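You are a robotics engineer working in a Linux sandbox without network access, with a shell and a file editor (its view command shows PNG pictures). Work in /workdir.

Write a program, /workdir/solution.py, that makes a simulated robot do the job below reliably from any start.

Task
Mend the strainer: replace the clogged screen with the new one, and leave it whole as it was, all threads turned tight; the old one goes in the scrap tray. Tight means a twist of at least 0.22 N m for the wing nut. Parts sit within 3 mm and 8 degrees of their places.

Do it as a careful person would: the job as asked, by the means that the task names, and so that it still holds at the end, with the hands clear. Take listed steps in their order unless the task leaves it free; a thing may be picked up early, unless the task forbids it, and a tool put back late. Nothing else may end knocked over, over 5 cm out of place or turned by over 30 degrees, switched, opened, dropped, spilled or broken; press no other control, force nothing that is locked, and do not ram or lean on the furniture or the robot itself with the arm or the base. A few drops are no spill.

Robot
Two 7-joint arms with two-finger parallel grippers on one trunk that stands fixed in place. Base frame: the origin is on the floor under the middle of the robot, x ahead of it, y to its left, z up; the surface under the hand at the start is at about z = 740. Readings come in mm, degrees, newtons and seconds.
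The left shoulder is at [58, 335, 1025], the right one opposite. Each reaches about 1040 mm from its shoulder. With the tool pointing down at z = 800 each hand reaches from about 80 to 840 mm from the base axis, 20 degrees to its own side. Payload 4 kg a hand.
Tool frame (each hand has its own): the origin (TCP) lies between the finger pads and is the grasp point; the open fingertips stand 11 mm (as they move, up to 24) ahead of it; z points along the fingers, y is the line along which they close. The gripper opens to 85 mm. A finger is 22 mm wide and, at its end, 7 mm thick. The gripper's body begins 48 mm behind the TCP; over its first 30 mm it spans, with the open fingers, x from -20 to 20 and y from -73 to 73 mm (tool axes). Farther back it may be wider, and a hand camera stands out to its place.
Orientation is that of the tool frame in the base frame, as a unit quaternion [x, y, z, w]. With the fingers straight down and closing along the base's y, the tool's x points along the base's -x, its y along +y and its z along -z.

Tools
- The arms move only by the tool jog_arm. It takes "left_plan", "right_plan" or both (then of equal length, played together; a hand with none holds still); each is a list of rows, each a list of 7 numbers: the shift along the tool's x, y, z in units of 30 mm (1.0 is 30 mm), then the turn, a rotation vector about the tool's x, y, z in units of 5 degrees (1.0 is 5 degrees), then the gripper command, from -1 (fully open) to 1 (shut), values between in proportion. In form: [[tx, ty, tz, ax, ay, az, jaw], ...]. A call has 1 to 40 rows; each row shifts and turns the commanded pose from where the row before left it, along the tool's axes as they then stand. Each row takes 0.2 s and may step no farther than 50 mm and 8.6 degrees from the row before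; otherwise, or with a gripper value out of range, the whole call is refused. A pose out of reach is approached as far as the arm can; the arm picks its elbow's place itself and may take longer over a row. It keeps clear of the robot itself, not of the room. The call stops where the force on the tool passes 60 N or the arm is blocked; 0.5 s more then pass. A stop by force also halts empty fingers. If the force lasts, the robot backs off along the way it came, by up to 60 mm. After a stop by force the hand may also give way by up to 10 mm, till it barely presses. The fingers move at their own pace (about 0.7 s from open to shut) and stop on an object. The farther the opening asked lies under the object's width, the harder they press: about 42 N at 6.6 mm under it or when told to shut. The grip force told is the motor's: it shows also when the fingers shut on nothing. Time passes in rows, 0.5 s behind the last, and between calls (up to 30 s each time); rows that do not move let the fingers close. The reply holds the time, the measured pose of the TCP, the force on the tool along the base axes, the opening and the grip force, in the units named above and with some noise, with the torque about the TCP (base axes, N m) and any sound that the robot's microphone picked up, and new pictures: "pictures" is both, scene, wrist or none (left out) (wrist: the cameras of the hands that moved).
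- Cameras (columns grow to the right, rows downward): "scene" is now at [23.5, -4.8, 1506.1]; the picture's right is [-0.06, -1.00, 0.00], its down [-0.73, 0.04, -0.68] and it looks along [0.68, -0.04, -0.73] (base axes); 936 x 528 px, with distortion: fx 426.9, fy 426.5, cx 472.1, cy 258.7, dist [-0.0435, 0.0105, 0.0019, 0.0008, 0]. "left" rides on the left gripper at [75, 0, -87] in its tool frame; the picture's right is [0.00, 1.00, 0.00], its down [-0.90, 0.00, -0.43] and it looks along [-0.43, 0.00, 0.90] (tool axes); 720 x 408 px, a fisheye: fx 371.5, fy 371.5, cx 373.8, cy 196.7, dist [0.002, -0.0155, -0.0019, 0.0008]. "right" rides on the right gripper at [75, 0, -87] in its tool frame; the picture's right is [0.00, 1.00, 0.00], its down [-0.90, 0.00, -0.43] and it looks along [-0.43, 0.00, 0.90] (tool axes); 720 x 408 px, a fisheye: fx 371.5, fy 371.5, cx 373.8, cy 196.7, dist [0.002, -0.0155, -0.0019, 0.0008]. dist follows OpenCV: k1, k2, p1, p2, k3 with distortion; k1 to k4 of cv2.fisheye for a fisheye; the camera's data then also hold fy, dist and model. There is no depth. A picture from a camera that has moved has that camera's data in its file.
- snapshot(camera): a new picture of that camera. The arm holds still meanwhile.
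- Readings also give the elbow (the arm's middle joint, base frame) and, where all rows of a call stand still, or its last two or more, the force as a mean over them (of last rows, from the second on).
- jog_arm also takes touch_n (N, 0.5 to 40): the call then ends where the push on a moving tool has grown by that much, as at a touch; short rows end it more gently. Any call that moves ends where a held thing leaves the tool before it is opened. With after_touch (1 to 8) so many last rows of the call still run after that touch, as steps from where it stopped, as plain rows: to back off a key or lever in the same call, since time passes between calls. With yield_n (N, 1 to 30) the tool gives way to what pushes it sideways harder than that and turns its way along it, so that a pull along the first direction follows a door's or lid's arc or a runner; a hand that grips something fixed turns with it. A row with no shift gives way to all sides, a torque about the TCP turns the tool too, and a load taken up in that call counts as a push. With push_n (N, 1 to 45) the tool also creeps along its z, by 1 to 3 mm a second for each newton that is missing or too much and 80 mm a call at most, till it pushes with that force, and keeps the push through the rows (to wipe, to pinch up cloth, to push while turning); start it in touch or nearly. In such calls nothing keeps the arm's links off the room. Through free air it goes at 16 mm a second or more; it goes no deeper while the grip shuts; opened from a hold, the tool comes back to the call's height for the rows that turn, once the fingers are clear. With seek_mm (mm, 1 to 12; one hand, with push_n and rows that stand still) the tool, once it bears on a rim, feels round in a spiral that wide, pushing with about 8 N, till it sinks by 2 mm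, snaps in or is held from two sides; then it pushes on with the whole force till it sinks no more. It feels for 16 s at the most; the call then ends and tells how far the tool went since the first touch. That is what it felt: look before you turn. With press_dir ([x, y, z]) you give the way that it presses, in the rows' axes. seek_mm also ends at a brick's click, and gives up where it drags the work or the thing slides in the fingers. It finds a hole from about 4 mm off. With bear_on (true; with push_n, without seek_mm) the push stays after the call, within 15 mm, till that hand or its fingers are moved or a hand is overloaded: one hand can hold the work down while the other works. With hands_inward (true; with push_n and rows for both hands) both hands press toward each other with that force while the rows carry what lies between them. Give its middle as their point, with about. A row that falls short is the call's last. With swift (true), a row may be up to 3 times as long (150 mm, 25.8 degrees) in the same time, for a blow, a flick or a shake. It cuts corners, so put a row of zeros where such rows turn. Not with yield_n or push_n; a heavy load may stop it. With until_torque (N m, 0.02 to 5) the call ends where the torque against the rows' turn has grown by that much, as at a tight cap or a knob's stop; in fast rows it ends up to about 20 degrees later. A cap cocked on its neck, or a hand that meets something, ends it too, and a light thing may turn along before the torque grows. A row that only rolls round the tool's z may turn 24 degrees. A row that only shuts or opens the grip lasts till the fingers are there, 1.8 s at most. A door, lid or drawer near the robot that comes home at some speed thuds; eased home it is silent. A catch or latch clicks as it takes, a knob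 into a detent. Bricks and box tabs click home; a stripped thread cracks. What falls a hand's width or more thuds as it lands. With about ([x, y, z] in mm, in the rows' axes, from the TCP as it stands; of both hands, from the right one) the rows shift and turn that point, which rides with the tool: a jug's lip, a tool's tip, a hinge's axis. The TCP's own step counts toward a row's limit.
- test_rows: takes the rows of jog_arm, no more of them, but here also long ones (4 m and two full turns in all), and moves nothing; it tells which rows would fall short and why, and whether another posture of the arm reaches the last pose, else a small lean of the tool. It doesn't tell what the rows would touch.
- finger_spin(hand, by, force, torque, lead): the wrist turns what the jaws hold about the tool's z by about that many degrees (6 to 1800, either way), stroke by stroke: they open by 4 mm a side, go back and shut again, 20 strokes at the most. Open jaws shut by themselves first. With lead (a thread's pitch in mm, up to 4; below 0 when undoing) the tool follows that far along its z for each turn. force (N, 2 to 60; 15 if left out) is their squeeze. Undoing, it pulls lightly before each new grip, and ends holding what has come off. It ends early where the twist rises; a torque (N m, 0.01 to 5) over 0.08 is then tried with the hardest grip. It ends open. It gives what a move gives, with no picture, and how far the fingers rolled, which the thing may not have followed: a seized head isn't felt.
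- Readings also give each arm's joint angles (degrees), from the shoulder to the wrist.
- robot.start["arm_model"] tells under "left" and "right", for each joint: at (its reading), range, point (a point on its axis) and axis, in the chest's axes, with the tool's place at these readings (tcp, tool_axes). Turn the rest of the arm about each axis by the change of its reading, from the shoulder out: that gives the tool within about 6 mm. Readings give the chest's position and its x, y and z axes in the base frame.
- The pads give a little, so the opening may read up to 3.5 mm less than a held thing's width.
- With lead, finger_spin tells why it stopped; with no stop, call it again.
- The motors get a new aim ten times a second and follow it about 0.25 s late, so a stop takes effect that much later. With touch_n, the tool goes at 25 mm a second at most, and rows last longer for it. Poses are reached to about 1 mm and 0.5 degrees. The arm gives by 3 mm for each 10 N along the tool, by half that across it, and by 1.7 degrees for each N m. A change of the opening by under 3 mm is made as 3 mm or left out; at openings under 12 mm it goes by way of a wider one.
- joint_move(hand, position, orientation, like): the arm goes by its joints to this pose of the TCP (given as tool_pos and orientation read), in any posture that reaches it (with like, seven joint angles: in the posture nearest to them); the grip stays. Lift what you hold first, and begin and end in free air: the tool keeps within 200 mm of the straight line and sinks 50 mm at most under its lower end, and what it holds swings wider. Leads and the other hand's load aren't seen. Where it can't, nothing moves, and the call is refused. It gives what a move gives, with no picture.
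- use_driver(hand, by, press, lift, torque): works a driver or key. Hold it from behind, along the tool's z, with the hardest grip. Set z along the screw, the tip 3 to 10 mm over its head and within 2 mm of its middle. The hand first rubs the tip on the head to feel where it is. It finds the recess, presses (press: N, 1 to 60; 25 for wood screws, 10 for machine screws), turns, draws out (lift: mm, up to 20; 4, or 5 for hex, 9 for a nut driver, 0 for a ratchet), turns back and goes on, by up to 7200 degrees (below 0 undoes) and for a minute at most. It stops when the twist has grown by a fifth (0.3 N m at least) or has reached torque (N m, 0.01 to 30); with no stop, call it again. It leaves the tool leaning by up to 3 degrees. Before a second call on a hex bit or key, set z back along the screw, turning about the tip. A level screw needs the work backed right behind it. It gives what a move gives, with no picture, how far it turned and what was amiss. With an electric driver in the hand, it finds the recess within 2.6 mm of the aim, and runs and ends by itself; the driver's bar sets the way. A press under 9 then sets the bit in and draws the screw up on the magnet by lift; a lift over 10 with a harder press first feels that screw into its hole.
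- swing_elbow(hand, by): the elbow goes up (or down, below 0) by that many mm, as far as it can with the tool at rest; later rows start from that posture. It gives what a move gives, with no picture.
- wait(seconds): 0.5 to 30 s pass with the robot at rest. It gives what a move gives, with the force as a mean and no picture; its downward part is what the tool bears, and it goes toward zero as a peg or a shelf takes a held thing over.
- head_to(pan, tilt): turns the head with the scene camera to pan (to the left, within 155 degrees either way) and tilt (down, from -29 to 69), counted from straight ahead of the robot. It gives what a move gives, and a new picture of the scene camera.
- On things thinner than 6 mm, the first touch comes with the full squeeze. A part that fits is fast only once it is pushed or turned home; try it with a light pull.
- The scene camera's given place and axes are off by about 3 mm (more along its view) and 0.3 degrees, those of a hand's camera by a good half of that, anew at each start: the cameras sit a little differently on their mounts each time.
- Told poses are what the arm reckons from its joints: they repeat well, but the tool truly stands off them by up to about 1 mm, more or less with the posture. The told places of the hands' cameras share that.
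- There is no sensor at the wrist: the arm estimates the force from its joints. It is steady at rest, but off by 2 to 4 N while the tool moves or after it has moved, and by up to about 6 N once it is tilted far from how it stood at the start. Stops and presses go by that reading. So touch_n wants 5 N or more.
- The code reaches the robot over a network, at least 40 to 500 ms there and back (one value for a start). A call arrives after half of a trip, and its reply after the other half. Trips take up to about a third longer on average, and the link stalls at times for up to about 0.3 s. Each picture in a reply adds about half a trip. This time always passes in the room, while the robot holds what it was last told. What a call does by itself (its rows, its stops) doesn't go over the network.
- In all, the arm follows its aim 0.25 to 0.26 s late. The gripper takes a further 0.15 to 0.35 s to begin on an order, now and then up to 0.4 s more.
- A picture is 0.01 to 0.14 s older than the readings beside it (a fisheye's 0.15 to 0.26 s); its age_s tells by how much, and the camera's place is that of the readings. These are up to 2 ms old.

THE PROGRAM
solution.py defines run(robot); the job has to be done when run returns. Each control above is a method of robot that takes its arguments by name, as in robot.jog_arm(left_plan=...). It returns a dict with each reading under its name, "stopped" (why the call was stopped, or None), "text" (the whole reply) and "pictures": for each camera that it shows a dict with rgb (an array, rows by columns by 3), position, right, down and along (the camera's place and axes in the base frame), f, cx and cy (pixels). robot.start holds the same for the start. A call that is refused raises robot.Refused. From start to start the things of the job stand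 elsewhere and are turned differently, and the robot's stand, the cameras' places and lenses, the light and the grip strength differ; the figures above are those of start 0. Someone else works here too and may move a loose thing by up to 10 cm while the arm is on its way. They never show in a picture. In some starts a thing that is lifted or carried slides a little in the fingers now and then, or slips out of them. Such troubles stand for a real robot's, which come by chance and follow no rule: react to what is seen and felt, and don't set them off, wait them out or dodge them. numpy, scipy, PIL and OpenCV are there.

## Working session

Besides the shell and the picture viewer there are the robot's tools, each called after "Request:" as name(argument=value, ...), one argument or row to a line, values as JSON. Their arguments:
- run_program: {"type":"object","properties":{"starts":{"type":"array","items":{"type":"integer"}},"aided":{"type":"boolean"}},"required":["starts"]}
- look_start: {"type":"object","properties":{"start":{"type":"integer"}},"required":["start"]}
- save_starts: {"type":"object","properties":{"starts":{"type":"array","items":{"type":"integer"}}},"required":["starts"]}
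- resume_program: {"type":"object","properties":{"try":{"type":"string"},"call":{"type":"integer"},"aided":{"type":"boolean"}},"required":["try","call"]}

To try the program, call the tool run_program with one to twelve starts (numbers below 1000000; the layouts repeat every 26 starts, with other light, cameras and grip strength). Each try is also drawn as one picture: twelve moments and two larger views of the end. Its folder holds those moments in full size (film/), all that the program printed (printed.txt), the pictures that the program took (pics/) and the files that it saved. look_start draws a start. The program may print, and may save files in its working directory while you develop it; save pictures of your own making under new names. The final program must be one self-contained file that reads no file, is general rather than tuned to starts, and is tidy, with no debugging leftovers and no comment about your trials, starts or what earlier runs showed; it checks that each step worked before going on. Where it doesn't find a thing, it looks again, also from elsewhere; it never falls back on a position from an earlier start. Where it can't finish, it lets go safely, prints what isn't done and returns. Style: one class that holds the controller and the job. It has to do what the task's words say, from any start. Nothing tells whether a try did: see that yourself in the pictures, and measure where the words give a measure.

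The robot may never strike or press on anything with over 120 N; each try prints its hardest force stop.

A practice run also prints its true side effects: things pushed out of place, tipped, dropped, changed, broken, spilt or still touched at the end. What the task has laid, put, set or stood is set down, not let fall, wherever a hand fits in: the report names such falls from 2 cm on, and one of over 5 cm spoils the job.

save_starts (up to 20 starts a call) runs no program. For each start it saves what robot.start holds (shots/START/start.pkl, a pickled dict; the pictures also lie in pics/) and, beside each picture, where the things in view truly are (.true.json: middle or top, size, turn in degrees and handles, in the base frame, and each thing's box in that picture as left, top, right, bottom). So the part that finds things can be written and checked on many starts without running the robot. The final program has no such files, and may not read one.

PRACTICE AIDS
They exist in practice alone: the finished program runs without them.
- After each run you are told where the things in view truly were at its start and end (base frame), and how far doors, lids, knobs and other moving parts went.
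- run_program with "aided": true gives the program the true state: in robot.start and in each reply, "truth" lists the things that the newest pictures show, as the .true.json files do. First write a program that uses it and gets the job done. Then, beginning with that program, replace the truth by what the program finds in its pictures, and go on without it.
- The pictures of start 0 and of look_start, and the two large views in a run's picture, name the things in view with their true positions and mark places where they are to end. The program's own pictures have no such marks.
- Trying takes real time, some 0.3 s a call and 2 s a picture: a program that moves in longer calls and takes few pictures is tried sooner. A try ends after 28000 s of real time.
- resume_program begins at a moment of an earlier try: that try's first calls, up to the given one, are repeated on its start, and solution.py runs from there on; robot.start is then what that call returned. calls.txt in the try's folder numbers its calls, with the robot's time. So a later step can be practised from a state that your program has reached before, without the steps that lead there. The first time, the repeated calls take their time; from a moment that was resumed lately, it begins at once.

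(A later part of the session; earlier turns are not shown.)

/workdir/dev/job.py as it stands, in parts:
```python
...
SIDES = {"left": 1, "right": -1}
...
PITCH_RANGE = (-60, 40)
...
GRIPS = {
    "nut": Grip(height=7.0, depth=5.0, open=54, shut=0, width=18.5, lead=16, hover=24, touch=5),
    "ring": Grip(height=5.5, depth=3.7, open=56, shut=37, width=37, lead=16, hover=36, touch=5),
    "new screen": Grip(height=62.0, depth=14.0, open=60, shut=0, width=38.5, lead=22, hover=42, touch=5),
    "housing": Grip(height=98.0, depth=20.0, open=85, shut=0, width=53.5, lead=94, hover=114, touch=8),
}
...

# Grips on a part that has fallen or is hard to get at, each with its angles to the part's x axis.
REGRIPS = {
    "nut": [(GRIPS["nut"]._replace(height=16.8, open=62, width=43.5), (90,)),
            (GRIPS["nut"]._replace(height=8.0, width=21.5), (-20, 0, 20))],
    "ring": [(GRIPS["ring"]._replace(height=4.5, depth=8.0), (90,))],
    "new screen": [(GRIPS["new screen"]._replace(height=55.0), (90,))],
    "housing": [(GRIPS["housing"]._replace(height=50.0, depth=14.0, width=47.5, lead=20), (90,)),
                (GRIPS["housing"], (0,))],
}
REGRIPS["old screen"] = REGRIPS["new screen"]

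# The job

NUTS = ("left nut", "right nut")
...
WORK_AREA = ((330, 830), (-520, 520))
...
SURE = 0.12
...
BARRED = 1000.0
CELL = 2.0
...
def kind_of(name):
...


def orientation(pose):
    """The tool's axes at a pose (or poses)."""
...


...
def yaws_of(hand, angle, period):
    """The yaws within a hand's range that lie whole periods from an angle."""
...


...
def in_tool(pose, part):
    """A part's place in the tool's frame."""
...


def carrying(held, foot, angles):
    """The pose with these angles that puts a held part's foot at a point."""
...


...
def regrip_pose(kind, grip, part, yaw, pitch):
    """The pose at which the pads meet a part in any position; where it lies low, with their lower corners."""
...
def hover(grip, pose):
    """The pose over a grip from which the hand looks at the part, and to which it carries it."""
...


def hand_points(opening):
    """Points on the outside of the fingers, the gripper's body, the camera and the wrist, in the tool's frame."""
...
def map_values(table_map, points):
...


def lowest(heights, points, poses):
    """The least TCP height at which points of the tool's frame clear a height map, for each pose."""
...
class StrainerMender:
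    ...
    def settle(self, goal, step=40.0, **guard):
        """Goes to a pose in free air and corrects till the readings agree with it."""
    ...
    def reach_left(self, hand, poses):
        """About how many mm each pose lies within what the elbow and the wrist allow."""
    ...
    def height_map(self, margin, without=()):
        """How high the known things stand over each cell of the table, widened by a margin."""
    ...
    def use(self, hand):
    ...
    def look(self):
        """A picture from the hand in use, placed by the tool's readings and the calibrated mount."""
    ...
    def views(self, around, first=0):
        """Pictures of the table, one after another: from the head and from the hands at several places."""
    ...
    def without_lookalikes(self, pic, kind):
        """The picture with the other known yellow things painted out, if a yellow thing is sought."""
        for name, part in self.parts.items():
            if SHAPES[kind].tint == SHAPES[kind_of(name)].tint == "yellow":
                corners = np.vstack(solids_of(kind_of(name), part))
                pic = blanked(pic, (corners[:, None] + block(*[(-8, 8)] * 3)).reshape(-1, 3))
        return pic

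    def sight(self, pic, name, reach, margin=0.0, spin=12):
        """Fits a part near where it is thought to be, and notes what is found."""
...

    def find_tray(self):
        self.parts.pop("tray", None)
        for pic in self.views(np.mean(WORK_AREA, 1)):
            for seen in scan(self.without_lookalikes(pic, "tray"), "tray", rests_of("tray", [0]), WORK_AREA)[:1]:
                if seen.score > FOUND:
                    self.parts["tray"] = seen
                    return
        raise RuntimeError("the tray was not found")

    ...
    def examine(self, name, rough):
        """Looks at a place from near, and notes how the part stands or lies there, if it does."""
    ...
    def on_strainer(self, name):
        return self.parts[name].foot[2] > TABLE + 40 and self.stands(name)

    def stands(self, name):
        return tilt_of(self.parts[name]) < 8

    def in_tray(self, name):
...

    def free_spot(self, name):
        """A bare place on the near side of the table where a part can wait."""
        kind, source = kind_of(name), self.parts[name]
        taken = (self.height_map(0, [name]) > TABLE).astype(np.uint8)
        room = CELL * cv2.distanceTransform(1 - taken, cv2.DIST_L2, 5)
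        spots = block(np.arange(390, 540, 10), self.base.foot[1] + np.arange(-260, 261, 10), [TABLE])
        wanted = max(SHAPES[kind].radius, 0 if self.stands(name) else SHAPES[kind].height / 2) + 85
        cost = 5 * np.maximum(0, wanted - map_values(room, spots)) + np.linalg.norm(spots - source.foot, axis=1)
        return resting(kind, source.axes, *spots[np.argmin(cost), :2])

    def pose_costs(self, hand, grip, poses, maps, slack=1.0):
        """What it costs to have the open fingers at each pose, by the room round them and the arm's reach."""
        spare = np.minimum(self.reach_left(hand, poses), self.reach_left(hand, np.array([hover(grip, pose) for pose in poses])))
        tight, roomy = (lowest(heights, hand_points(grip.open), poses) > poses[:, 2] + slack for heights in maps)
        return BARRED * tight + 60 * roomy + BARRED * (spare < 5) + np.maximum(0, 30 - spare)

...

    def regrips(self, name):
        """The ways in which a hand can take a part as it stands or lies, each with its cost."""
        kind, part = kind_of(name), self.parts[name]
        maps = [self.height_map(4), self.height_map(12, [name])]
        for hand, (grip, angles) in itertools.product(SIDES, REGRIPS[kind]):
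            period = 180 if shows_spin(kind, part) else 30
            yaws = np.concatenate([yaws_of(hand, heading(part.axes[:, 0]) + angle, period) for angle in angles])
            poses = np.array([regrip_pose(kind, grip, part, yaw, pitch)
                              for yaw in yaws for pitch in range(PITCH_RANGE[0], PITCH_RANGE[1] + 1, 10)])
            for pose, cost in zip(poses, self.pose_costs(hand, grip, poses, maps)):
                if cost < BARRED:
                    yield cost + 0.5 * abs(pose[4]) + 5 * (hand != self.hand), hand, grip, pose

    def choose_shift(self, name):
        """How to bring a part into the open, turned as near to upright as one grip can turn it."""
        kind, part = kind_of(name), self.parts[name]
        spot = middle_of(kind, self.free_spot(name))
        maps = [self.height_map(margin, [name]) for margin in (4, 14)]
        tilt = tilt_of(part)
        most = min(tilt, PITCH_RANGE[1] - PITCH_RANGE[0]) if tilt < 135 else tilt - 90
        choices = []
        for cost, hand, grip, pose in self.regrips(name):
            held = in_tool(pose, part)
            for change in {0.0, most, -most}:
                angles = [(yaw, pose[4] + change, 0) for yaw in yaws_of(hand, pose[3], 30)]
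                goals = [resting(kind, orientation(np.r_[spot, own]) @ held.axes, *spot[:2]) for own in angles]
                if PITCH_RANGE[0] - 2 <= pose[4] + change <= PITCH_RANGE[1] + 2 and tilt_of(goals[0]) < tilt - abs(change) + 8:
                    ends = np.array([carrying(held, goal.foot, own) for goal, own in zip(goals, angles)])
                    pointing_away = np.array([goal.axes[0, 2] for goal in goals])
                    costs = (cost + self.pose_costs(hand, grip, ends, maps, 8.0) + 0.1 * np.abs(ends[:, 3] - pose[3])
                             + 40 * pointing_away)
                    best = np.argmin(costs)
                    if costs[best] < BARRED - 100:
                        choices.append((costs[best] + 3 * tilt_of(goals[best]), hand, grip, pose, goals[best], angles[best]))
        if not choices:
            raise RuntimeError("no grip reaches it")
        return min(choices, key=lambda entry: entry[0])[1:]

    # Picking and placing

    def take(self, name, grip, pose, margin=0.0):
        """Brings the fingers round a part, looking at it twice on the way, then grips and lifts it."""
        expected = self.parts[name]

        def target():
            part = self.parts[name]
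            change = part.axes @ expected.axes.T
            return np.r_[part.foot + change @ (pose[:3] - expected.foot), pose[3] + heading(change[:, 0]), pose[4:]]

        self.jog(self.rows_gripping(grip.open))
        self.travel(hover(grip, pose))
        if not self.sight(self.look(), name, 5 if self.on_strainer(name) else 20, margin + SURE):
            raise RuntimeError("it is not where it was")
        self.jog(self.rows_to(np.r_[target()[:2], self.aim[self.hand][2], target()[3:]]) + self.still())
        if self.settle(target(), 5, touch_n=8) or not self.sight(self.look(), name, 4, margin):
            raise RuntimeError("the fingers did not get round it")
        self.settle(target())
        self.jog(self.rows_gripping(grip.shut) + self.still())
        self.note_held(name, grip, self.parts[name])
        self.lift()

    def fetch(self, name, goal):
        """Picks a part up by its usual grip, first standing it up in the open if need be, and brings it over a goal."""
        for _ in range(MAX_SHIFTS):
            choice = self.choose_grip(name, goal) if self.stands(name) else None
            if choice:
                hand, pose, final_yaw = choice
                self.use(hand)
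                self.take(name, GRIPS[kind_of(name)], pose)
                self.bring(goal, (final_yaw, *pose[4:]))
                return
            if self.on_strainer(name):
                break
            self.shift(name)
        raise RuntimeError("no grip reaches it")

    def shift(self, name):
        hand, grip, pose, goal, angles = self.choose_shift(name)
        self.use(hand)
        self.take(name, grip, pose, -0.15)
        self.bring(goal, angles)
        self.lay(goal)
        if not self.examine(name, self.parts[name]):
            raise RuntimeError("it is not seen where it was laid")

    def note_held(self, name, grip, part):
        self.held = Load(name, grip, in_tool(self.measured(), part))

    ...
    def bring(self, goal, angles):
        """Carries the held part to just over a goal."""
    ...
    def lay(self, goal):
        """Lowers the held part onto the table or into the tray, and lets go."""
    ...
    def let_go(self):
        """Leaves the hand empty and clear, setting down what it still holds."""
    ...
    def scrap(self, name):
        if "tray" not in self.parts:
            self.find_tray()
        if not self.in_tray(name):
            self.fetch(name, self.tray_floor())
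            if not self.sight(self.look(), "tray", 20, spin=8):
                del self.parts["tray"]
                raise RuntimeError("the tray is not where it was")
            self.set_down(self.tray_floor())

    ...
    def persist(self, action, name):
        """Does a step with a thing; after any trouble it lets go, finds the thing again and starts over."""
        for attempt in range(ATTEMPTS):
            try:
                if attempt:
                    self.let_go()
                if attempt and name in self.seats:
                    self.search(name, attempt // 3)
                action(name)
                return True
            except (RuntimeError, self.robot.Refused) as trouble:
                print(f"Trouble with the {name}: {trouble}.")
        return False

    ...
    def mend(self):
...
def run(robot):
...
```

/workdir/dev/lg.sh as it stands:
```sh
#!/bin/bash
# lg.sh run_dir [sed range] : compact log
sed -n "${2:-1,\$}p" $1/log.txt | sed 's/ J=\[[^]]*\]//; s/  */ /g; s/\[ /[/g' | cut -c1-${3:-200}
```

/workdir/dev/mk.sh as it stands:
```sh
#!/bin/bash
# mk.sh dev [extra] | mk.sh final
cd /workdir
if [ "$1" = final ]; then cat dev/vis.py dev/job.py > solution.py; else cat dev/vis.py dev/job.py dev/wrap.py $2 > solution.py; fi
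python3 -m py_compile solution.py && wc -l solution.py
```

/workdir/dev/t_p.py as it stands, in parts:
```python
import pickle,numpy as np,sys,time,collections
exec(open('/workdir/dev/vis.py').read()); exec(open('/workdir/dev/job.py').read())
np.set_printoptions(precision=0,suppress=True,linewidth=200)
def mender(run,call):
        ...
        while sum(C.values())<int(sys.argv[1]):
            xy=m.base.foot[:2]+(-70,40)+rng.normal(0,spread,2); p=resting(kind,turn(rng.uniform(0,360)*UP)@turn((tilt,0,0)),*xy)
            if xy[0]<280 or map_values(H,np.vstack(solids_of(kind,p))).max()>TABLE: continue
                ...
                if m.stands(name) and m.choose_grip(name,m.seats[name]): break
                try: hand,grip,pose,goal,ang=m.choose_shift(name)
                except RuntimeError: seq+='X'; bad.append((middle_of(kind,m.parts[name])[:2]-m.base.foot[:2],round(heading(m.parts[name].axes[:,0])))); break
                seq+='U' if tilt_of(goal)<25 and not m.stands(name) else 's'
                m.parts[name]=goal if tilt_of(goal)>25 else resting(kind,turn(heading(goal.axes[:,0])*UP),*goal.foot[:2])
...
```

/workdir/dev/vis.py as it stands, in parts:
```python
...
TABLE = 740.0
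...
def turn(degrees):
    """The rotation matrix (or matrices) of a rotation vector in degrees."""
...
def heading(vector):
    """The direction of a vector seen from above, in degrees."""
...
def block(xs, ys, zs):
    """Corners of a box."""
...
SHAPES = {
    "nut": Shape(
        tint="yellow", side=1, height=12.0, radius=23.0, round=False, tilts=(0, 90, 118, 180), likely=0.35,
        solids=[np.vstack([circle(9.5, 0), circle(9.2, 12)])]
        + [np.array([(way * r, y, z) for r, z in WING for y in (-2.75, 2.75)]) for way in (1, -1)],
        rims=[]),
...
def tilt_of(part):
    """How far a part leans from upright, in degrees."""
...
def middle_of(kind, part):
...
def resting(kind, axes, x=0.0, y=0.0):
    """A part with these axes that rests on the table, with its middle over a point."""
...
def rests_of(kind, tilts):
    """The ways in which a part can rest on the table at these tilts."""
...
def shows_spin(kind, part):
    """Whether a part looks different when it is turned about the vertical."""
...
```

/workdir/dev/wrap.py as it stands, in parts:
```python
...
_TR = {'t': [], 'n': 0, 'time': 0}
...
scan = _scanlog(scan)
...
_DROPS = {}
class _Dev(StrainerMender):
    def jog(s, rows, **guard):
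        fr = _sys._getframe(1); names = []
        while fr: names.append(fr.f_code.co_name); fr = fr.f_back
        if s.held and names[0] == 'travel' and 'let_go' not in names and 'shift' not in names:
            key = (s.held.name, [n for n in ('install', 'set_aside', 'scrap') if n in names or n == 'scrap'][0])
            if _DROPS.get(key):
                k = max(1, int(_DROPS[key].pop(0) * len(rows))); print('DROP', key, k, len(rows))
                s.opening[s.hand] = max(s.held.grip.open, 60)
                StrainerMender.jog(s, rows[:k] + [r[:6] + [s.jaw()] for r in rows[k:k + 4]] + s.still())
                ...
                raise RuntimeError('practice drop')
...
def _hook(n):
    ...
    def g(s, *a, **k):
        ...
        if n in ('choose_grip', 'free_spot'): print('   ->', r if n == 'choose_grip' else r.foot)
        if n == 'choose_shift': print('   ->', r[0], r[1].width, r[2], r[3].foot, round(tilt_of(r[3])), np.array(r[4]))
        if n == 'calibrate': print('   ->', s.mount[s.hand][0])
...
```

```bash
cd /workdir && cat > dev/t_q.py <<'E'
exec(open('/workdir/dev/t_p.py').read().split("if __name__")[0])
m=mender('025_start112',338); name='housing'; kind=name
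print(m.parts[name].foot,tilt_of(m.parts[name]),m.arms)
spot=middle_of(kind,m.free_spot(name)); print(spot)
for c,hand,grip,pose in m.regrips(name): print(round(c),hand,grip.width,pose)
part=m.parts[name]; maps=[m.height_map(4),m.height_map(12,[name])]
for pitch in range(-60,41,10):
    g=REGRIPS[kind][0][0]; p=regrip_pose(kind,g,part,heading(part.axes[:,0])+90,pitch)
    print(pitch,p,lowest(maps[0],hand_points(85),p[None])-p[2],m.reach_left('right',p),m.reach_left('right',hover(g,p)))
E
python3 dev/t_q.py
```

```text
[476. -10. 764.] 87.40537114574546 {'left': Arm(shoulder=array([  60.,  330., 1025.]), upper=np.float64(420.79224089804694), fore=np.float64(314.42107117685356), hand=np.float64(309.50287559245714)), 'right': Arm(shoulder=array([  60., -330., 1025.]), upper=np.float64(420.71844504371325), fore=np.float64(314.4607606681635), hand=np.float64(309.5002100160838))}
[420. -11. 766.]
25 left 47.5 [431. -13. 772.   5. -40.   0.]
20 left 47.5 [430. -13. 772.   5. -30.   0.]
15 left 47.5 [428. -13. 773.   5. -20.   0.]
10 left 47.5 [427. -13. 773.   5. -10.   0.]
5 left 47.5 [426. -13. 773.   5.   0.   0.]
10 left 47.5 [425. -13. 773.   5.  10.   0.]
15 left 47.5 [424. -13. 773.   5.  20.   0.]
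15 left 47.5 [424. -13. 773. 185. -20.   0.]
10 left 47.5 [425. -13. 773. 185. -10.   0.]
5 left 47.5 [426. -13. 773. 185.   0.   0.]
10 left 47.5 [427. -13. 773. 185.  10.   0.]
15 left 47.5 [428. -13. 773. 185.  20.   0.]
20 left 47.5 [430. -13. 772. 185.  30.   0.]
25 left 47.5 [431. -13. 772. 185.  40.   0.]
10 right 47.5 [ 424.  -13.  773. -175.  -20.    0.]
5 right 47.5 [ 425.  -13.  773. -175.  -10.    0.]
0 right 47.5 [ 426.  -13.  773. -175.    0.    0.]
5 right 47.5 [ 427.  -13.  773. -175.   10.    0.]
10 right 47.5 [ 428.  -13.  773. -175.   20.    0.]
15 right 47.5 [ 430.  -13.  772. -175.   30.    0.]
20 right 47.5 [ 431.  -13.  772. -175.   40.    0.]
20 right 47.5 [431. -13. 772.   5. -40.   0.]
15 right 47.5 [430. -13. 772.   5. -30.   0.]
10 right 47.5 [428. -13. 773.   5. -20.   0.]
5 right 47.5 [427. -13. 773.   5. -10.   0.]
0 right 47.5 [426. -13. 773.   5.   0.   0.]
5 right 47.5 [425. -13. 773.   5.  10.   0.]
10 right 47.5 [424. -13. 773.   5.  20.   0.]
-60 [432. -13. 770.   5. -60.   0.] [62.] -66.89747235425372 -104.04506698315288
-50 [431. -13. 771.   5. -50.   0.] [15.] 29.61654022820035 -33.3827318398167
-40 [431. -13. 772.   5. -40.   0.] [-3.] 75.65804714227306 31.25183384250306
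-30 [430. -13. 772.   5. -30.   0.] [-11.] 116.05241250259826 94.38815488013873
-20 [428. -13. 773.   5. -20.   0.] [-18.] 158.78988636903955 130.77199692663078
-10 [427. -13. 773.   5. -10.   0.] [-21.] 202.97568450116614 169.1457921086701
0 [426. -13. 773.   5.   0.   0.] [-22.] 242.70294600198093 209.46660493033278
10 [425. -13. 773.   5.  10.   0.] [-21.] 199.3471814275083 239.3528207503188
20 [424. -13. 773.   5.  20.   0.] [-3.] 159.02868707618308 198.08306959257317
30 [422. -13. 772.   5.  30.   0.] [2.] 124.15817665397486 158.3312628692886
40 [421. -14. 772.   5.  40.   0.] [17.] 97.60672059084123 121.91439279730429
```

```bash
cd /workdir && python3 - <<'E'
s=open('dev/job.py').read()
old=s[s.index("    def choose_shift(self, name):"):s.index("    # Picking and placing")]
s=s.replace(old,'''    def choose_shift(self, name):
        """How to bring a part into the open: stood up if one grip can do that, else laid with its top to the robot."""
        kind, part = kind_of(name), self.parts[name]
        spot = middle_of(kind, self.free_spot(name))
        maps = [self.height_map(margin, [name]) for margin in (4, 14)]
        tilt = tilt_of(part)
        wanted = 90 if tilt > 135 else 0
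        choices = []
        for cost, hand, grip, pose in self.regrips(name):
            held = in_tool(pose, part)
            for pitch in {pose[4], *np.clip(pose[4] + np.array([-1, 1]) * (tilt - wanted), *PITCH_RANGE)}:
                angles = [(yaw, pitch, 0) for yaw in yaws_of(hand, pose[3], 30)]
                goals = [resting(kind, orientation(np.r_[spot, own]) @ held.axes, *spot[:2]) for own in angles]
                lean = tilt_of(goals[0])
                if pitch == pose[4] or lean < wanted + RIGHTS_ITSELF[kind]:
                    ends = np.array([carrying(held, goal.foot, own) for goal, own in zip(goals, angles)])
                    costs = (cost + self.pose_costs(hand, grip, ends, maps, 8.0) + 0.1 * np.abs(ends[:, 3] - pose[3])
                             + 40 * np.array([goal.axes[0, 2] for goal in goals]))
                    best = np.argmin(costs)
                    if costs[best] < BARRED - 100:
                        choices.append((costs[best] + 3 * lean, hand, grip, pose, goals[best], angles[best]))
        if not choices:
            raise RuntimeError("no grip reaches it")
        return min(choices, key=lambda entry: entry[0])[1:]

''')
s=s.replace('''    "housing": [(GRIPS["housing"]._replace(height=50.0, depth=14.0, width=47.5, lead=20), (90,)),
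                (GRIPS["housing"], (0,))],
}
REGRIPS["old screen"] = REGRIPS["new screen"]
''','''    "housing": [(GRIPS["housing"]._replace(height=50.0, depth=14.0, width=47.5, lead=20), (90,)),
                (GRIPS["housing"]._replace(height=38.0, depth=14.0, width=47.5, lead=20), (90,)),
                (GRIPS["housing"], (0,))],
}
REGRIPS["old screen"] = REGRIPS["new screen"]
RIGHTS_ITSELF = {"nut": 21, "ring": 30, "new screen": 10, "old screen": 10, "housing": 8}
''')
old=s[s.index("    def take(self, name, grip, pose, margin=0.0):"):s.index("    def fetch(")]
new=old.replace("pose, margin=0.0):","pose):").replace("        expected = self.parts[name]\n","        expected, usual = self.parts[name], grip is GRIPS[kind_of(name)]\n").replace("margin + SURE","SURE * usual").replace('''        if self.settle(target(), 5, touch_n=8) or not self.sight(self.look(), name, 4, margin):''','''        if self.settle(target(), 5, touch_n=8) or (not self.sight(self.look(), name, 4) and usual):''')
s=s.replace(old,new).replace("self.take(name, grip, pose, -0.15)","self.take(name, grip, pose)")
open('dev/job.py','w').write(s)
s=open('dev/t_p.py').read()
s=s.replace("turn((tilt,0,0)),*xy)","turn((tilt-2.5*(kind=='housing'),0,0))@turn((0,0,rng.choice([-12,12])*(kind=='housing'))),*xy)")
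open('dev/t_p.py','w').write(s)
E
python3 dev/t_p.py 25
```

```text
left nut 118 {'U': 12, 'sUss': 1, 'sU': 11, 'X': 1} 12 (array([64., 61.]), -64)
left nut 0 {'': 14, 's': 9, 'X': 2} 1 (array([-59., -70.]), -20) (array([49., 88.]), -15)
housing 90 {'U': 18, 'X': 4, 'sU': 3} 5 (array([105., -98.]), 66) (array([211.,   4.]), 174) (array([-102.,   73.]), -103) (array([-111.,   47.]), -76)
new screen 90 {'U': 13, 'sU': 6, 'X': 5, 'ssss': 1} 4 (array([-117.,  116.]), -15) (array([204.,  -5.]), 167) (array([ 97., -30.]), 140) (array([  1., 269.]), -140) (array([-23.,  94.]), -69)
ring 0 {'': 21, 'X': 2, 's': 2} 1 (array([-72.,  15.]), -22) (array([-52.,  83.]), 81)
```

```bash
cd /workdir && python3 - <<'E'
s=open('dev/job.py').read()
old=s[s.index("# Grips on a part that has fallen"):s.index("RIGHTS_ITSELF =")]
s=s.replace(old,'''# Grips on a part that has fallen or is hard to get at, each with its angles to the part's x axis.
REGRIPS = {
    "nut": [(GRIPS["nut"]._replace(height=16.8, open=56, width=43.5), (90,)),
            (GRIPS["nut"]._replace(height=8.0, open=38, width=21.5), (-20, 0, 20))],
    "ring": [(GRIPS["ring"]._replace(height=4.5, depth=8.0, open=50), (90,))],
    "new screen": [(GRIPS["new screen"]._replace(height=height, open=52), (90,)) for height in (55, 40, 25)],
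    "housing": [(GRIPS["housing"]._replace(height=height, depth=14.0, open=62, width=47.5, lead=20), (90,))
                for height in (50, 38, 62)] + [(GRIPS["housing"]._replace(open=68), (0,))],
}
REGRIPS["old screen"] = REGRIPS["new screen"]
''')
old=s[s.index("    def free_spot(self, name):"):s.index("    def pose_costs(")]
s=s.replace(old,'''    def free_spot(self, name, elsewhere=False):
        """A bare place on the near side of the table where a part can wait."""
        kind, source = kind_of(name), self.parts[name]
        taken = (self.height_map(0, [] if elsewhere else [name]) > TABLE).astype(np.uint8)
        room = CELL * cv2.distanceTransform(1 - taken, cv2.DIST_L2, 5)
        spots = block(np.arange(390, 540, 10), self.base.foot[1] + np.arange(-300, 301, 10), [TABLE])
        wanted = max(SHAPES[kind].radius, 0 if self.stands(name) else SHAPES[kind].height / 2) + 85
        cost = 5 * np.maximum(0, wanted - map_values(room, spots)) + np.linalg.norm(spots - source.foot, axis=1)
        return resting(kind, source.axes, *spots[np.argmin(cost), :2])

''')
old=s[s.index("    def regrips(self, name):"):s.index("    # Picking and placing")]
s=s.replace(old,'''    def regrips(self, name):
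        """The few best ways, for each pitch, in which a hand can take a part as it stands or lies, with their costs."""
        kind, part = kind_of(name), self.parts[name]
        maps = [np.maximum(self.height_map(2), self.height_map(3, [name])), self.height_map(12, [name])]
        period = 180 if shows_spin(kind, part) else 30
        for hand, (rank, (grip, angles)) in itertools.product(SIDES, enumerate(REGRIPS[kind])):
            yaws = np.concatenate([yaws_of(hand, heading(part.axes[:, 0]) + angle, period) for angle in angles])
            for pitch in range(PITCH_RANGE[0], PITCH_RANGE[1] + 1, 10):
                poses = np.array([regrip_pose(kind, grip, part, yaw, pitch) for yaw in yaws])
                costs = self.pose_costs(hand, grip, poses, maps) + 10 * rank + 0.5 * abs(pitch) + 5 * (hand != self.hand)
                yield from ((costs[i], hand, grip, poses[i]) for i in np.argsort(costs)[:2] if costs[i] < BARRED)

    def choose_shift(self, name):
        """How to bring a part into the open: stood up if one grip can do that, else laid with its top to the robot."""
        kind, part = kind_of(name), self.parts[name]
        spots = [middle_of(kind, self.free_spot(name, elsewhere)) for elsewhere in (False, True)]
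        maps = [self.height_map(margin, [name]) for margin in (4, 14)]
        tilt = tilt_of(part)
        wanted = 90 if tilt > 135 else 0
        choices = []
        for (cost, hand, grip, pose), spot in itertools.product(self.regrips(name), spots):
            held, way = in_tool(pose, part), np.linalg.norm((spot - middle_of(kind, part))[:2])
            for pitch in {pose[4], *np.clip(pose[4] + np.array([-1, 1]) * (tilt - wanted), *PITCH_RANGE)}:
                lean = tilt_of(part._replace(axes=orientation(np.r_[pose[:4], pitch, 0]) @ held.axes))
                if way > 50 if pitch == pose[4] else lean < wanted + RIGHTS_ITSELF[kind]:
                    angles = [(yaw, pitch, 0) for yaw in yaws_of(hand, pose[3], 30)]
                    goals = [resting(kind, orientation(np.r_[spot, own]) @ held.axes, *spot[:2]) for own in angles]
                    ends = np.array([carrying(held, goal.foot, own) for goal, own in zip(goals, angles)])
                    costs = (cost + self.pose_costs(hand, grip, ends, maps, 8.0) + 0.1 * np.abs(ends[:, 3] - pose[3])
                             + 40 * np.array([goal.axes[0, 2] for goal in goals]) + 0.1 * way)
                    best = np.argmin(costs)
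                    if costs[best] < BARRED - 100:
                        choices.append((costs[best] + 3 * lean, hand, grip, pose, goals[best], angles[best]))
        return min(choices, key=lambda entry: entry[0])[1:] if choices else None

''')
open('dev/job.py','w').write(s)
s=open('dev/t_p.py').read()
old=s[s.index("                try: hand"):s.index("                seq+='U'")]
s=s.replace(old,'''                c=m.choose_shift(name)
                if not c:
                    keep=dict(m.parts); m.parts={k:v for k,v in keep.items() if k in(name,'tray') or m.on_strainer(k)}; c=m.choose_shift(name); m.parts=keep
                    seq+='N' if c else 'X'; bad.append((seq[-1],*(middle_of(kind,m.parts[name])[:2]-m.base.foot[:2]).round().astype(int).tolist(),round(heading(m.parts[name].axes[:,0])))); break
                hand,grip,pose,goal,ang=c
''').replace("(-70,40)+rng.normal(0,spread,2)","(-90,0)+rng.normal(0,spread,2)*(0.5,0.8)")
open('dev/t_p.py','w').write(s)
E
python3 dev/t_p.py 40
```

```text
left nut 118 {'U': 20, 'sU': 14, 'N': 5, 'X': 1} 15 ('N', -120, 23, -112) ('N', -62, 72, 83) ('N', -65, -60, 6) ('N', -68, 44, -32) ('N', -69, -37, -61) ('X', -43, 84, 180)
left nut 0 {'': 21, 'X': 3, 's': 14, 'N': 2} 6 ('X', 109, -8, 179) ('X', 76, -34, 175) ('N', -67, -58, 119) ('N', -67, -35, -127) ('X', 40, 98, 142)
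housing 90 {'U': 26, 'X': 2, 'N': 8, 'sU': 4} 17 ('X', -47, -114, 28) ('X', -27, 94, -81) ('N', -164, 32, -60) ('N', -120, -12, -139) ('N', -157, -2, -37) ('N', -91, -17, -23) ('N', -109, -27, -103) ('N', -125, -10, -173) ('N', -128, -33, -87) ('N', -107, 4, -103)
new screen 90 {'U': 26, 'sU': 8, 'X': 3, 'N': 2, 'ssU': 1} 23 ('X', 72, 48, -13) ('N', -140, 79, 132) ('X', 53, 76, -143) ('X', -15, -155, -63) ('N', -128, 80, 143)
ring 0 {'s': 10, '': 25, 'X': 2, 'N': 3} 4 ('X', -38, -80, 118) ('N', -46, 85, 168) ('X', 61, -69, 54) ('N', -130, 210, -49) ('N', -52, 78, 23)
```

```bash
cd /workdir && python3 - <<'E'
s=open('dev/job.py').read()
old=s[s.index("    def shift(self, name):"):s.index("    def note_held(")]
s=s.replace(old,'''    def shift(self, name, make_room=True):
        """Moves a part into the open or stands it up; where no grip reaches it, moves a neighbour away instead."""
        choice = self.choose_shift(name)
        if choice:
            hand, grip, pose, goal, angles = choice
            self.use(hand)
            self.take(name, grip, pose)
            self.bring(goal, angles)
            self.lay(goal)
            if not self.examine(name, self.parts[name]):
                raise RuntimeError("it is not seen where it was laid")
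            return
        for other in self.neighbours(name) if make_room else []:
            if self.choose_shift(other) and self.persist(lambda part: self.shift(part, False), other):
                return
        raise RuntimeError("no grip reaches it")

    def neighbours(self, name):
        """The loose parts on the table near a part, the nearest first."""
        gaps = {other: np.linalg.norm(middle_of(kind_of(other), part) - middle_of(kind_of(name), self.parts[name]))
                for other, part in self.parts.items()
                if other not in (name, "tray") and not self.on_strainer(other) and not self.in_tray(other)}
        return [other for other in sorted(gaps, key=gaps.get) if gaps[other] < 170]

''')
s=s.replace('''        return self.parts[name].foot[2] > TABLE + 40 and self.stands(name)
''','''        foot = self.parts[name].foot
        return foot[2] > TABLE + 40 and np.linalg.norm((foot - self.seats[name].foot)[:2]) < 15 and self.stands(name)
''')
s=s.replace('''    def stands(self, name):
        return tilt_of(self.parts[name]) < 8
''','''    def stands(self, name):
        return tilt_of(self.parts[name]) < 8
''')
s=s.replace('''        if "tray" not in self.parts:
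            self.find_tray()
        if not self.in_tray(name):''','''        if not self.in_tray(name):''')
s=s.replace('''                del self.parts["tray"]
                raise RuntimeError("the tray is not where it was")''','''                self.let_go()
                self.find_tray()
                raise RuntimeError("the tray is not where it was")''')
s=s.replace('''    def find_tray(self):
        self.parts.pop("tray", None)
        for pic in self.views(np.mean(WORK_AREA, 1)):
            for seen in scan(self.without_lookalikes(pic, "tray"), "tray", rests_of("tray", [0]), WORK_AREA)[:1]:''','''    def find_tray(self):
        for pic in self.views(np.mean(WORK_AREA, 1)):
            for seen in scan(self.without_lookalikes(pic, "tray"), "tray", rests_of("tray", [0]), WORK_AREA)[:1]:''')
s=s.replace('''            if SHAPES[kind].tint == SHAPES[kind_of(name)].tint == "yellow":''','''            if name != kind and SHAPES[kind].tint == SHAPES[kind_of(name)].tint == "yellow":''')
open('dev/job.py','w').write(s)
s=open('dev/wrap.py').read()
s=s.replace("if n == 'choose_shift': print(","if n == 'choose_shift' and r: print(")
s=s.replace("and 'shift' not in names:\n            key = (s.held.name, [n for n in ('install', 'set_aside', 'scrap') if n in names or n == 'scrap'][0])","and 'shift' not in names:\n            key = (s.held.name, [n for n in ('install', 'set_aside', 'scrap') if n in names or n == 'scrap'][0]); _TR['key'] = key")
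open('dev/wrap.py','w').write(s)
E
cat > dev/e13.py <<'E'
def _test(m):
    rng = np.random.default_rng(int(abs(m.state['left_tool_pos'][0] * 10 + m.state['right_tool_pos'][2] * 1000)))
    keys = [(n, 'set_aside') for n in (*NUTS, 'housing', 'ring')] + [('old screen', 'scrap')] + [(n, 'install') for n in (*NUTS, 'housing', 'ring', 'new screen')]
    for i in rng.permutation(len(keys))[:3]: _DROPS[keys[i]] = [rng.uniform(0.1, 0.9)]
    print('PLAN', _DROPS)
    m.mend()
E
cat > dev/sm.sh <<'E'
#!/bin/bash
# sm.sh run... : one line per trouble
for r in "$@"; do echo "## $r"; awk '/^DROP/{print; d=1} /^AT/&&d{l[++n]=$0} /^Trouble/&&!/practice/{t=substr($0,14,70); if(t!=p) print t; p=t} /^Not done/{print substr($0,1,60)} /Error/{print} /^== .* shift/{printf "s"} /JOINT_MOVE/{printf "J"}' $r/log.txt | tr '\n' ';' | sed "s/[()']//g" | cut -c1-700; echo; done
E
chmod +x dev/sm.sh; dev/mk.sh dev dev/e13.py
```

```text
1400 solution.py
```

Request:
run_program(
  starts=[116,117,118,119,120,121,122,123],
  aided=true,
)

```text
start 116: the program ran to its end; ended at 2051 s after 793 calls; force stops 0; side effects: none; picture: runs/026_start116/film.png
truly, at the start (base frame, mm): new screen middle [481.0, 13.0, 783.0], turned 147.0 degrees; strainer housing middle [630.0, -10.0, 847.0], turned -90.0 degrees; wing nut middle [630.0, 52.0, 914.0], turned -90.0 degrees; wing nut middle [630.0, -72.0, 914.0], turned -90.0 degrees; scrap tray top [680.0, -270.0, 744.0], turned -90.0 degrees
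truly, at the end (base frame, mm): strainer housing middle [631.0, -10.0, 847.0], turned -90.0 degrees; wing nut middle [630.0, 52.0, 914.0], turned -118.0 degrees; wing nut middle [630.0, -72.0, 914.0], turned -122.0 degrees; clogged screen middle [679.0, -271.0, 787.0], turned -91.0 degrees; scrap tray top [680.0, -270.0, 744.0], turned -90.0 degrees
Trouble with the new screen: stopped in row 4 (right hand): the held thing left the tool; 
Trouble with the ring: it is not seen where it was laid.
Trouble with the ring: it is not where it was.
Trouble with the ring: it is not where it was.

start 117: the program ran to its end; ended at 1367 s after 655 calls; force stops 0; side effects: none; picture: runs/026_start117/film.png
truly, at the start (base frame, mm): new screen middle [606.0, 296.0, 783.0], turned -80.0 degrees; strainer housing middle [680.0, 40.0, 847.0], turned -90.0 degrees; wing nut middle [680.0, 102.0, 914.0], turned -90.0 degrees; wing nut middle [680.0, -22.0, 914.0], turned -90.0 degrees; scrap tray top [730.0, -220.0, 744.0], turned -90.0 degrees
truly, at the end (base frame, mm): strainer housing middle [680.0, 41.0, 847.0], turned -90.0 degrees; wing nut middle [680.0, 102.0, 914.0], turned 63.0 degrees; wing nut middle [680.0, -22.0, 914.0], turned -115.0 degrees; clogged screen middle [729.0, -220.0, 787.0], turned -51.0 degrees; scrap tray top [730.0, -220.0, 744.0], turned -90.0 degrees

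start 118: the program ran to its end; ended at 647 s after 261 calls; force stops 0; side effects: none; picture: runs/026_start118/film.png
truly, at the start (base frame, mm): new screen middle [624.0, 170.0, 783.0], turned 126.0 degrees; strainer housing middle [630.0, 40.0, 847.0], turned -90.0 degrees; wing nut middle [630.0, 102.0, 914.0], turned -90.0 degrees; wing nut middle [630.0, -22.0, 914.0], turned -90.0 degrees; scrap tray top [680.0, -220.0, 744.0], turned -90.0 degrees; scrap tray middle [680.0, -220.0, 757.0], turned -90.0 degrees
truly, at the end (base frame, mm): new screen middle [624.0, 170.0, 783.0], turned 126.0 degrees; strainer housing middle [630.0, 40.0, 847.0], turned -90.0 degrees; wing nut middle [471.0, 180.0, 748.0], turned 22.0 degrees; wing nut middle [630.0, -22.0, 914.0], turned -90.0 degrees; scrap tray top [680.0, -220.0, 744.0], turned -90.0 degrees
Trouble with the left nut: it is not in the fingers.
Trouble with the left nut: it is not in the fingers.
Trouble with the left nut: it is not in the fingers.
Trouble with the left nut: it is not in the fingers.

start 119: the program ran to its end; ended at 1131 s after 499 calls; force stops 0; side effects: none; picture: runs/026_start119/film.png
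truly, at the start (base frame, mm): new screen middle [533.0, 192.0, 783.0], turned -153.0 degrees; strainer housing middle [630.0, 90.0, 847.0], turned -90.0 degrees; wing nut middle [630.0, 152.0, 914.0], turned -90.0 degrees; wing nut middle [630.0, 28.0, 914.0], turned -90.0 degrees; scrap tray top [680.0, -170.0, 744.0], turned -90.0 degrees; scrap tray middle [680.0, -170.0, 757.0], turned -90.0 degrees
truly, at the end (base frame, mm): new screen middle [629.0, 90.0, 835.0], turned -153.0 degrees; screen gasket middle [493.0, 236.0, 744.0], turned -104.0 degrees; strainer housing middle [390.0, -92.0, 795.0], turned -90.0 degrees; wing nut middle [471.0, 81.0, 752.0], turned -90.0 degrees; wing nut middle [558.0, -61.0, 752.0], turned 68.0 degrees; clogged screen middle [679.0, -171.0, 787.0], turned -92.0 degrees; scrap tray top [680.0, -170.0, 744.0], turned -90.0 degrees
Trouble with the right nut: it is not in the fingers.
Trouble with the right nut: it is not in the fingers.
Trouble with the right nut: it is not in the fingers.
Trouble with the right nut: it is not in the fingers.

start 120: the program ran to its end; ended at 1518 s after 533 calls; force stops 0; side effects: none; picture: runs/026_start120/film.png
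truly, at the start (base frame, mm): new screen middle [462.0, 90.0, 783.0], turned -63.0 degrees; strainer housing middle [630.0, -10.0, 847.0], turned -90.0 degrees; wing nut middle [630.0, 52.0, 914.0], turned -90.0 degrees; wing nut middle [630.0, -72.0, 914.0], turned -90.0 degrees; scrap tray top [680.0, -270.0, 744.0], turned -90.0 degrees
truly, at the end (base frame, mm): new screen middle [630.0, -11.0, 835.0], turned -64.0 degrees; screen gasket middle [630.0, -11.0, 871.0], turned -88.0 degrees; strainer housing middle [536.0, -290.0, 766.0], turned -109.0 degrees; wing nut middle [529.0, 199.0, 752.0], turned -91.0 degrees; wing nut middle [521.0, -161.0, 752.0], turned 178.0 degrees; clogged screen middle [681.0, -269.0, 787.0], turned -97.0 degrees; scrap tray top [680.0, -270.0, 744.0], turned -90.0 degrees
Trouble with the right nut: stopped in row 1 (left hand): the held thing left the tool; th
Trouble with the ring: it is not where it was.
Trouble with the ring: it is not where it was.
Trouble with the ring: it is not where it was.

start 121: the program ran to its end; ended at 678 s after 305 calls; force stops 0; side effects: none; picture: runs/026_start121/film.png
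truly, at the start (base frame, mm): new screen middle [505.0, 130.0, 783.0], turned -58.0 degrees; strainer housing middle [630.0, 40.0, 847.0], turned -90.0 degrees; wing nut middle [630.0, 102.0, 914.0], turned -90.0 degrees; wing nut middle [630.0, -22.0, 914.0], turned -90.0 degrees; scrap tray top [680.0, -220.0, 744.0], turned -90.0 degrees
truly, at the end (base frame, mm): new screen middle [505.0, 130.0, 783.0], turned -58.0 degrees; screen gasket middle [503.0, 41.0, 744.0], turned -87.0 degrees; strainer housing middle [429.0, -47.0, 795.0], turned -87.0 degrees; wing nut middle [530.0, 259.0, 752.0], turned -91.0 degrees; wing nut middle [702.0, -44.0, 752.0], turned 5.0 degrees; clogged screen middle [630.0, 40.0, 835.0], turned -90.0 degrees; scrap tray top [680.0, -220.0, 744.0], turned -90.0 degrees
Trouble with the right nut: stopped in row 13 (right hand): the held thing left the tool; 
Trouble with the ring: it is not where it was.
Trouble with the ring: it is not where it was.
Trouble with the ring: it is not where it was.

start 122: the program ran to its end; ended at 1894 s after 745 calls; force stops 0; side effects: none; picture: runs/026_start122/film.png
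truly, at the start (base frame, mm): new screen middle [600.0, -6.0, 783.0], turned -61.0 degrees; strainer housing middle [680.0, -60.0, 847.0], turned -90.0 degrees; wing nut middle [680.0, 2.0, 914.0], turned -90.0 degrees; wing nut middle [680.0, -122.0, 914.0], turned -90.0 degrees; scrap tray top [730.0, -320.0, 744.0], turned -90.0 degrees
truly, at the end (base frame, mm): strainer housing middle [680.0, -60.0, 847.0], turned -90.0 degrees; wing nut middle [680.0, 2.0, 914.0], turned -117.0 degrees; wing nut middle [680.0, -122.0, 914.0], turned -116.0 degrees; clogged screen middle [729.0, -321.0, 787.0], turned 123.0 degrees; scrap tray top [730.0, -320.0, 744.0], turned -90.0 degrees
Trouble with the right nut: it is not in the fingers.
Trouble with the right nut: it is not in the fingers.
Trouble with the right nut: it is not in the fingers.
Trouble with the right nut: it is not in the fingers.

start 123: the program ran to its end; ended at 846 s after 296 calls; force stops 0; side effects: none; picture: runs/026_start123/film.png
truly, at the start (base frame, mm): new screen middle [610.0, 316.0, 783.0], turned 76.0 degrees; strainer housing middle [630.0, 90.0, 847.0], turned -90.0 degrees; wing nut middle [630.0, 152.0, 914.0], turned -90.0 degrees; wing nut middle [630.0, 28.0, 914.0], turned -90.0 degrees; scrap tray top [680.0, -170.0, 744.0], turned -90.0 degrees
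truly, at the end (base frame, mm): new screen middle [610.0, 316.0, 783.0], turned 76.0 degrees; screen gasket middle [630.0, 90.0, 871.0], turned -90.0 degrees; strainer housing middle [436.0, 89.0, 766.0], turned -90.0 degrees; wing nut middle [511.0, 229.0, 752.0], turned -90.0 degrees; wing nut middle [520.0, -60.0, 752.0], turned -90.0 degrees; clogged screen middle [630.0, 90.0, 835.0], turned -90.0 degrees; scrap tray top [680.0, -170.0, 744.0], turned -90.0 degrees
Trouble with the housing: it is not where it was.
Trouble with the housing: it is not where it was.
Trouble with the housing: it is not where it was.
Trouble with the housing: it is not where it was.
```

```bash
cd /workdir; dev/sm.sh runs/026_start1{16,17,18,19,20,21,22,23}; n=$(grep -n "^DROP" runs/026_start118/log.txt | head -1 | cut -d: -f1); dev/lg.sh runs/026_start118 $((n+6)),$((n+42)) 175 | grep -v "^==\|^!!"
```

```text
## runs/026_start116
DROP ring, set_aside 5 16;ssthe new screen: stopped in row 4 right hand: the held thing left the;ssthe ring: it is not seen where it was laid.;sthe ring: it is not where it was.;sDROP left nut, install 2 15;sthe left nut: it is not in the fingers.;sthe left nut: the fingers did not get round it.;sssthe left nut: it is not in the fingers.;ssDROP right nut, install 13 15;s

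## runs/026_start117
DROP left nut, set_aside 20 30;DROP old screen, scrap 3 28;sDROP new screen, install 22 25;s

## runs/026_start118
DROP left nut, set_aside 13 30;sthe left nut: it is not in the fingers.;ssssssthe left nut: stopped in row 2 left hand: the held thing left the to;sthe left nut: stopped in row 1 left hand: the held thing left the to;Not done: set aside the left nut, set aside the right nut, s;

## runs/026_start119
DROP right nut, set_aside 4 28;ssthe right nut: it is not in the fingers.;sssssthe right nut: stopped in row 6 right hand: the held thing left the ;the ring: the fingers did not get round it.;sthe ring: it is not where it was.;ssDROP ring, install 7 20;sssNot done: fit the ring, fit the housing, screw on the left n;

## runs/026_start120
DROP right nut, set_aside 19 30;sthe right nut: stopped in row 1 left hand: the held thing left the t;sDROP old screen, scrap 6 25;sssthe ring: it is not where it was.;sssssDROP housing, install 4 20;sthe housing: it is not where it was.;ssssssNot done: fit the housing, screw on the left nut, screw on t;

## runs/026_start121
DROP right nut, set_aside 16 28;the right nut: stopped in row 13 right hand: the held thing left the;DROP ring, set_aside 7 21;sthe ring: it is not where it was.;ssssssNot done: set aside the ring, scrap the old screen, fit the ;

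## runs/026_start122
JDROP old screen, scrap 11 28;ssDROP housing, install 4 17;DROP right nut, install 6 15;sthe right nut: it is not in the fingers.;ssss

## runs/026_start123
JDROP housing, set_aside 5 14;sthe housing: it is not where it was.;JssssssNot done: set aside the housing, set aside the ring, scrap t;

 #115 281.2 back_on_seat<g l1 [539.1 132.1 956.8 167.6 -0.3 -0.3] d=[0. -0.1 -0.1 0. ] F=[1.6, 0.4, -1.8] Tz=-0.22 w=54.0 g=0.0 
 #116 284.4 travel<back_on_seat l11 [629.7 101.8 973.1 90.2 -0.2 0.2] d=[-0.3 0.2 -0.3 0.2] F=[-0.1, 0.7, -0.9] Tz=-0.05 w=54.0 g=0.1 
AT #117 wing nut [547.0, 164.0, 748.0] yaw -12.0 tilt 118
FIT sight_seated<back_on_seat pic25 nut 0.02 foot=[630.9 101.6 913.9] d=[0.9 0. 3.9] hd=156.3 tilt=0 mid=[630.9 101.6 919.9] T=[547.0, 164.0, 748.0] z[734.0, 762.0] yaw -12.0 
 #118 288.6 travel<park l13 [379.9 480.1 1079.3 89.7 0. -0.2] d=[-0.1 0.1 -0.7 -0.3] F=[0.9, 0.3, -0.6] Tz=-0.02 w=54.0 g=0.0 
SCAN pic 26 nut 0.75*1.00@[544 159 751]t118h168 0.69*1.00@[542 159 750]t90h169 0.65*1.00@[538 168 746]t0h163 0.60*1.00@[547 163 758]t180h162 T=[547.0, 164.0, 748.0] z[734.0, 7
 #120 292.7 look_closely<examine l1 [380.4 479.9 1079.1 89.7 -0.1 -0.1] d=[0.4 -0.1 -0.9 -0.3] F=[1.0, 0.3, -0.6] Tz=-0.03 w=85.1 g=0.2 
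 #121 296.6 travel<look_closely l15 [511.1 160. 877.3 -0.1 15.1 0.2] d=[1. 0.7 -0.2 -0.1] F=[1.3, 1.6, -0.5] Tz=0.02 w=85.1 g=0.0 
SCAN pic 27 nut 0.73*1.00@[544 158 751]t118h168 0.56*0.92@[541 157 750]t90h167 0.42*0.98@[537 165 750]t90h139 0.40*0.94@[539 166 746]t0h158 T=[547.0, 164.0, 748.0] z[734.0, 76
LOOSE nut 0.56->0.73 mid=[543.6 157.8 750.8] tilt=114 x=[-9.8 2.1 -0.4]
 -> [488.9 154.4 753.8]
 -> [458.9 64.4 753.8]
 -> left 21.5 [544.5 159.6 769.2 -11.8 0. 0. ] [495.2 158.5 753.8] 118 [78.2 0. 0. ]
 #123 303.5 take<g l1 [511.9 160.3 877.4 0. 15.1 0.2] d=[1.8 1. -0.1 0. ] F=[0.7, 0.2, -0.1] Tz=0.07 w=38.4 g=0.0 
 #124 305.8 travel<take l7 [543.8 159.9 886.8 -11.8 -0.2 -0.3] d=[-0.7 0.3 -0.2 -0. ] F=[0.7, 0.3, -0.9] Tz=-0.11 w=38.4 g=0.1 
FIT sight<take pic28 nut 0.76 foot=[543.3 152.9 753.8] d=[0.2 0.1 0. ] hd=167.4 tilt=118 mid=[544.5 158. 750.9] T=[547.0, 164.0, 748.0] z[734.0, 762.0] yaw -12.0 tilt 118
 #126 307.9 take<g l2 [544.5 160. 887. -12.3 -0.1 -0.2] d=[-0.4 0.3 0. 0.3] F=[0.6, 0.3, -0.8] Tz=-0.04 w=38.4 g=0.0 
 #127 313.8 settle<take l25 [544.1 159.4 768.8 -12.3 -0.1 -0.2] d=[-0.8 -0.3 -0.4 0.3] F=[-0.4, 0.6, -0.5] Tz=-0.08 w=38.4 g=0.0 
 #128 315.1 settle<take l2 [544.4 159.3 769.1 -12.3 -0.1 -0.2] d=[-0.5 -0.4 -0.1 0.3] F=[-0.3, 0.7, -0.5] Tz=-0.09 w=38.4 g=0.1 
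 #129 316.4 settle<take l2 [545.4 159.3 768.9 -12.3 -0.1 -0.2] d=[0.5 -0.4 -0.3 0.3] F=[0.7, 0.8, -1.2] Tz=-0.09 w=38.4 g=0.1 
 #130 317.7 settle<take l2 [545.3 160.5 768.9 -12.3 -0.1 -0.2] d=[0.4 0.8 -0.3 0.3] F=[1.6, 0.2, -1.7] Tz=-0.11 w=38.4 g=0.0 
FIT sight<take pic29 nut 0.70 foot=[543.6 153.7 753.8] d=[0.3 0.8 0. ] hd=168.7 tilt=118 mid=[544.7 158.9 750.9] T=[547.0, 164.0, 748.0] z[734.0, 762.0] yaw -12.0 tilt 118
 #132 319.6 settle<take l2 [544.9 161.6 768.9 -11.4 -0.1 -0.2] d=[-0.1 1. -0.3 -0.1] F=[1.4, -1.0, -0.6] Tz=-0.04 w=38.4 g=0.1 
 #133 320.9 settle<take l2 [545.4 160.2 769. -11.4 -0.1 -0.2] d=[0.4 -0.4 -0.2 -0.1] F=[-0.7, -0.3, 0.4] Tz=-0.08 w=38.4 g=0.1 
 #134 322.8 take<g l2 [546.1 157.3 775. -11.5 0.3 -0.5] d=[1.1 -3.3 5.8 -0.2] F=[-2.1, -2.1, 8.1] Tz=-0.16 w=13.1 g=42.0 
Trouble with the left nut: it is not in the fingers.
```

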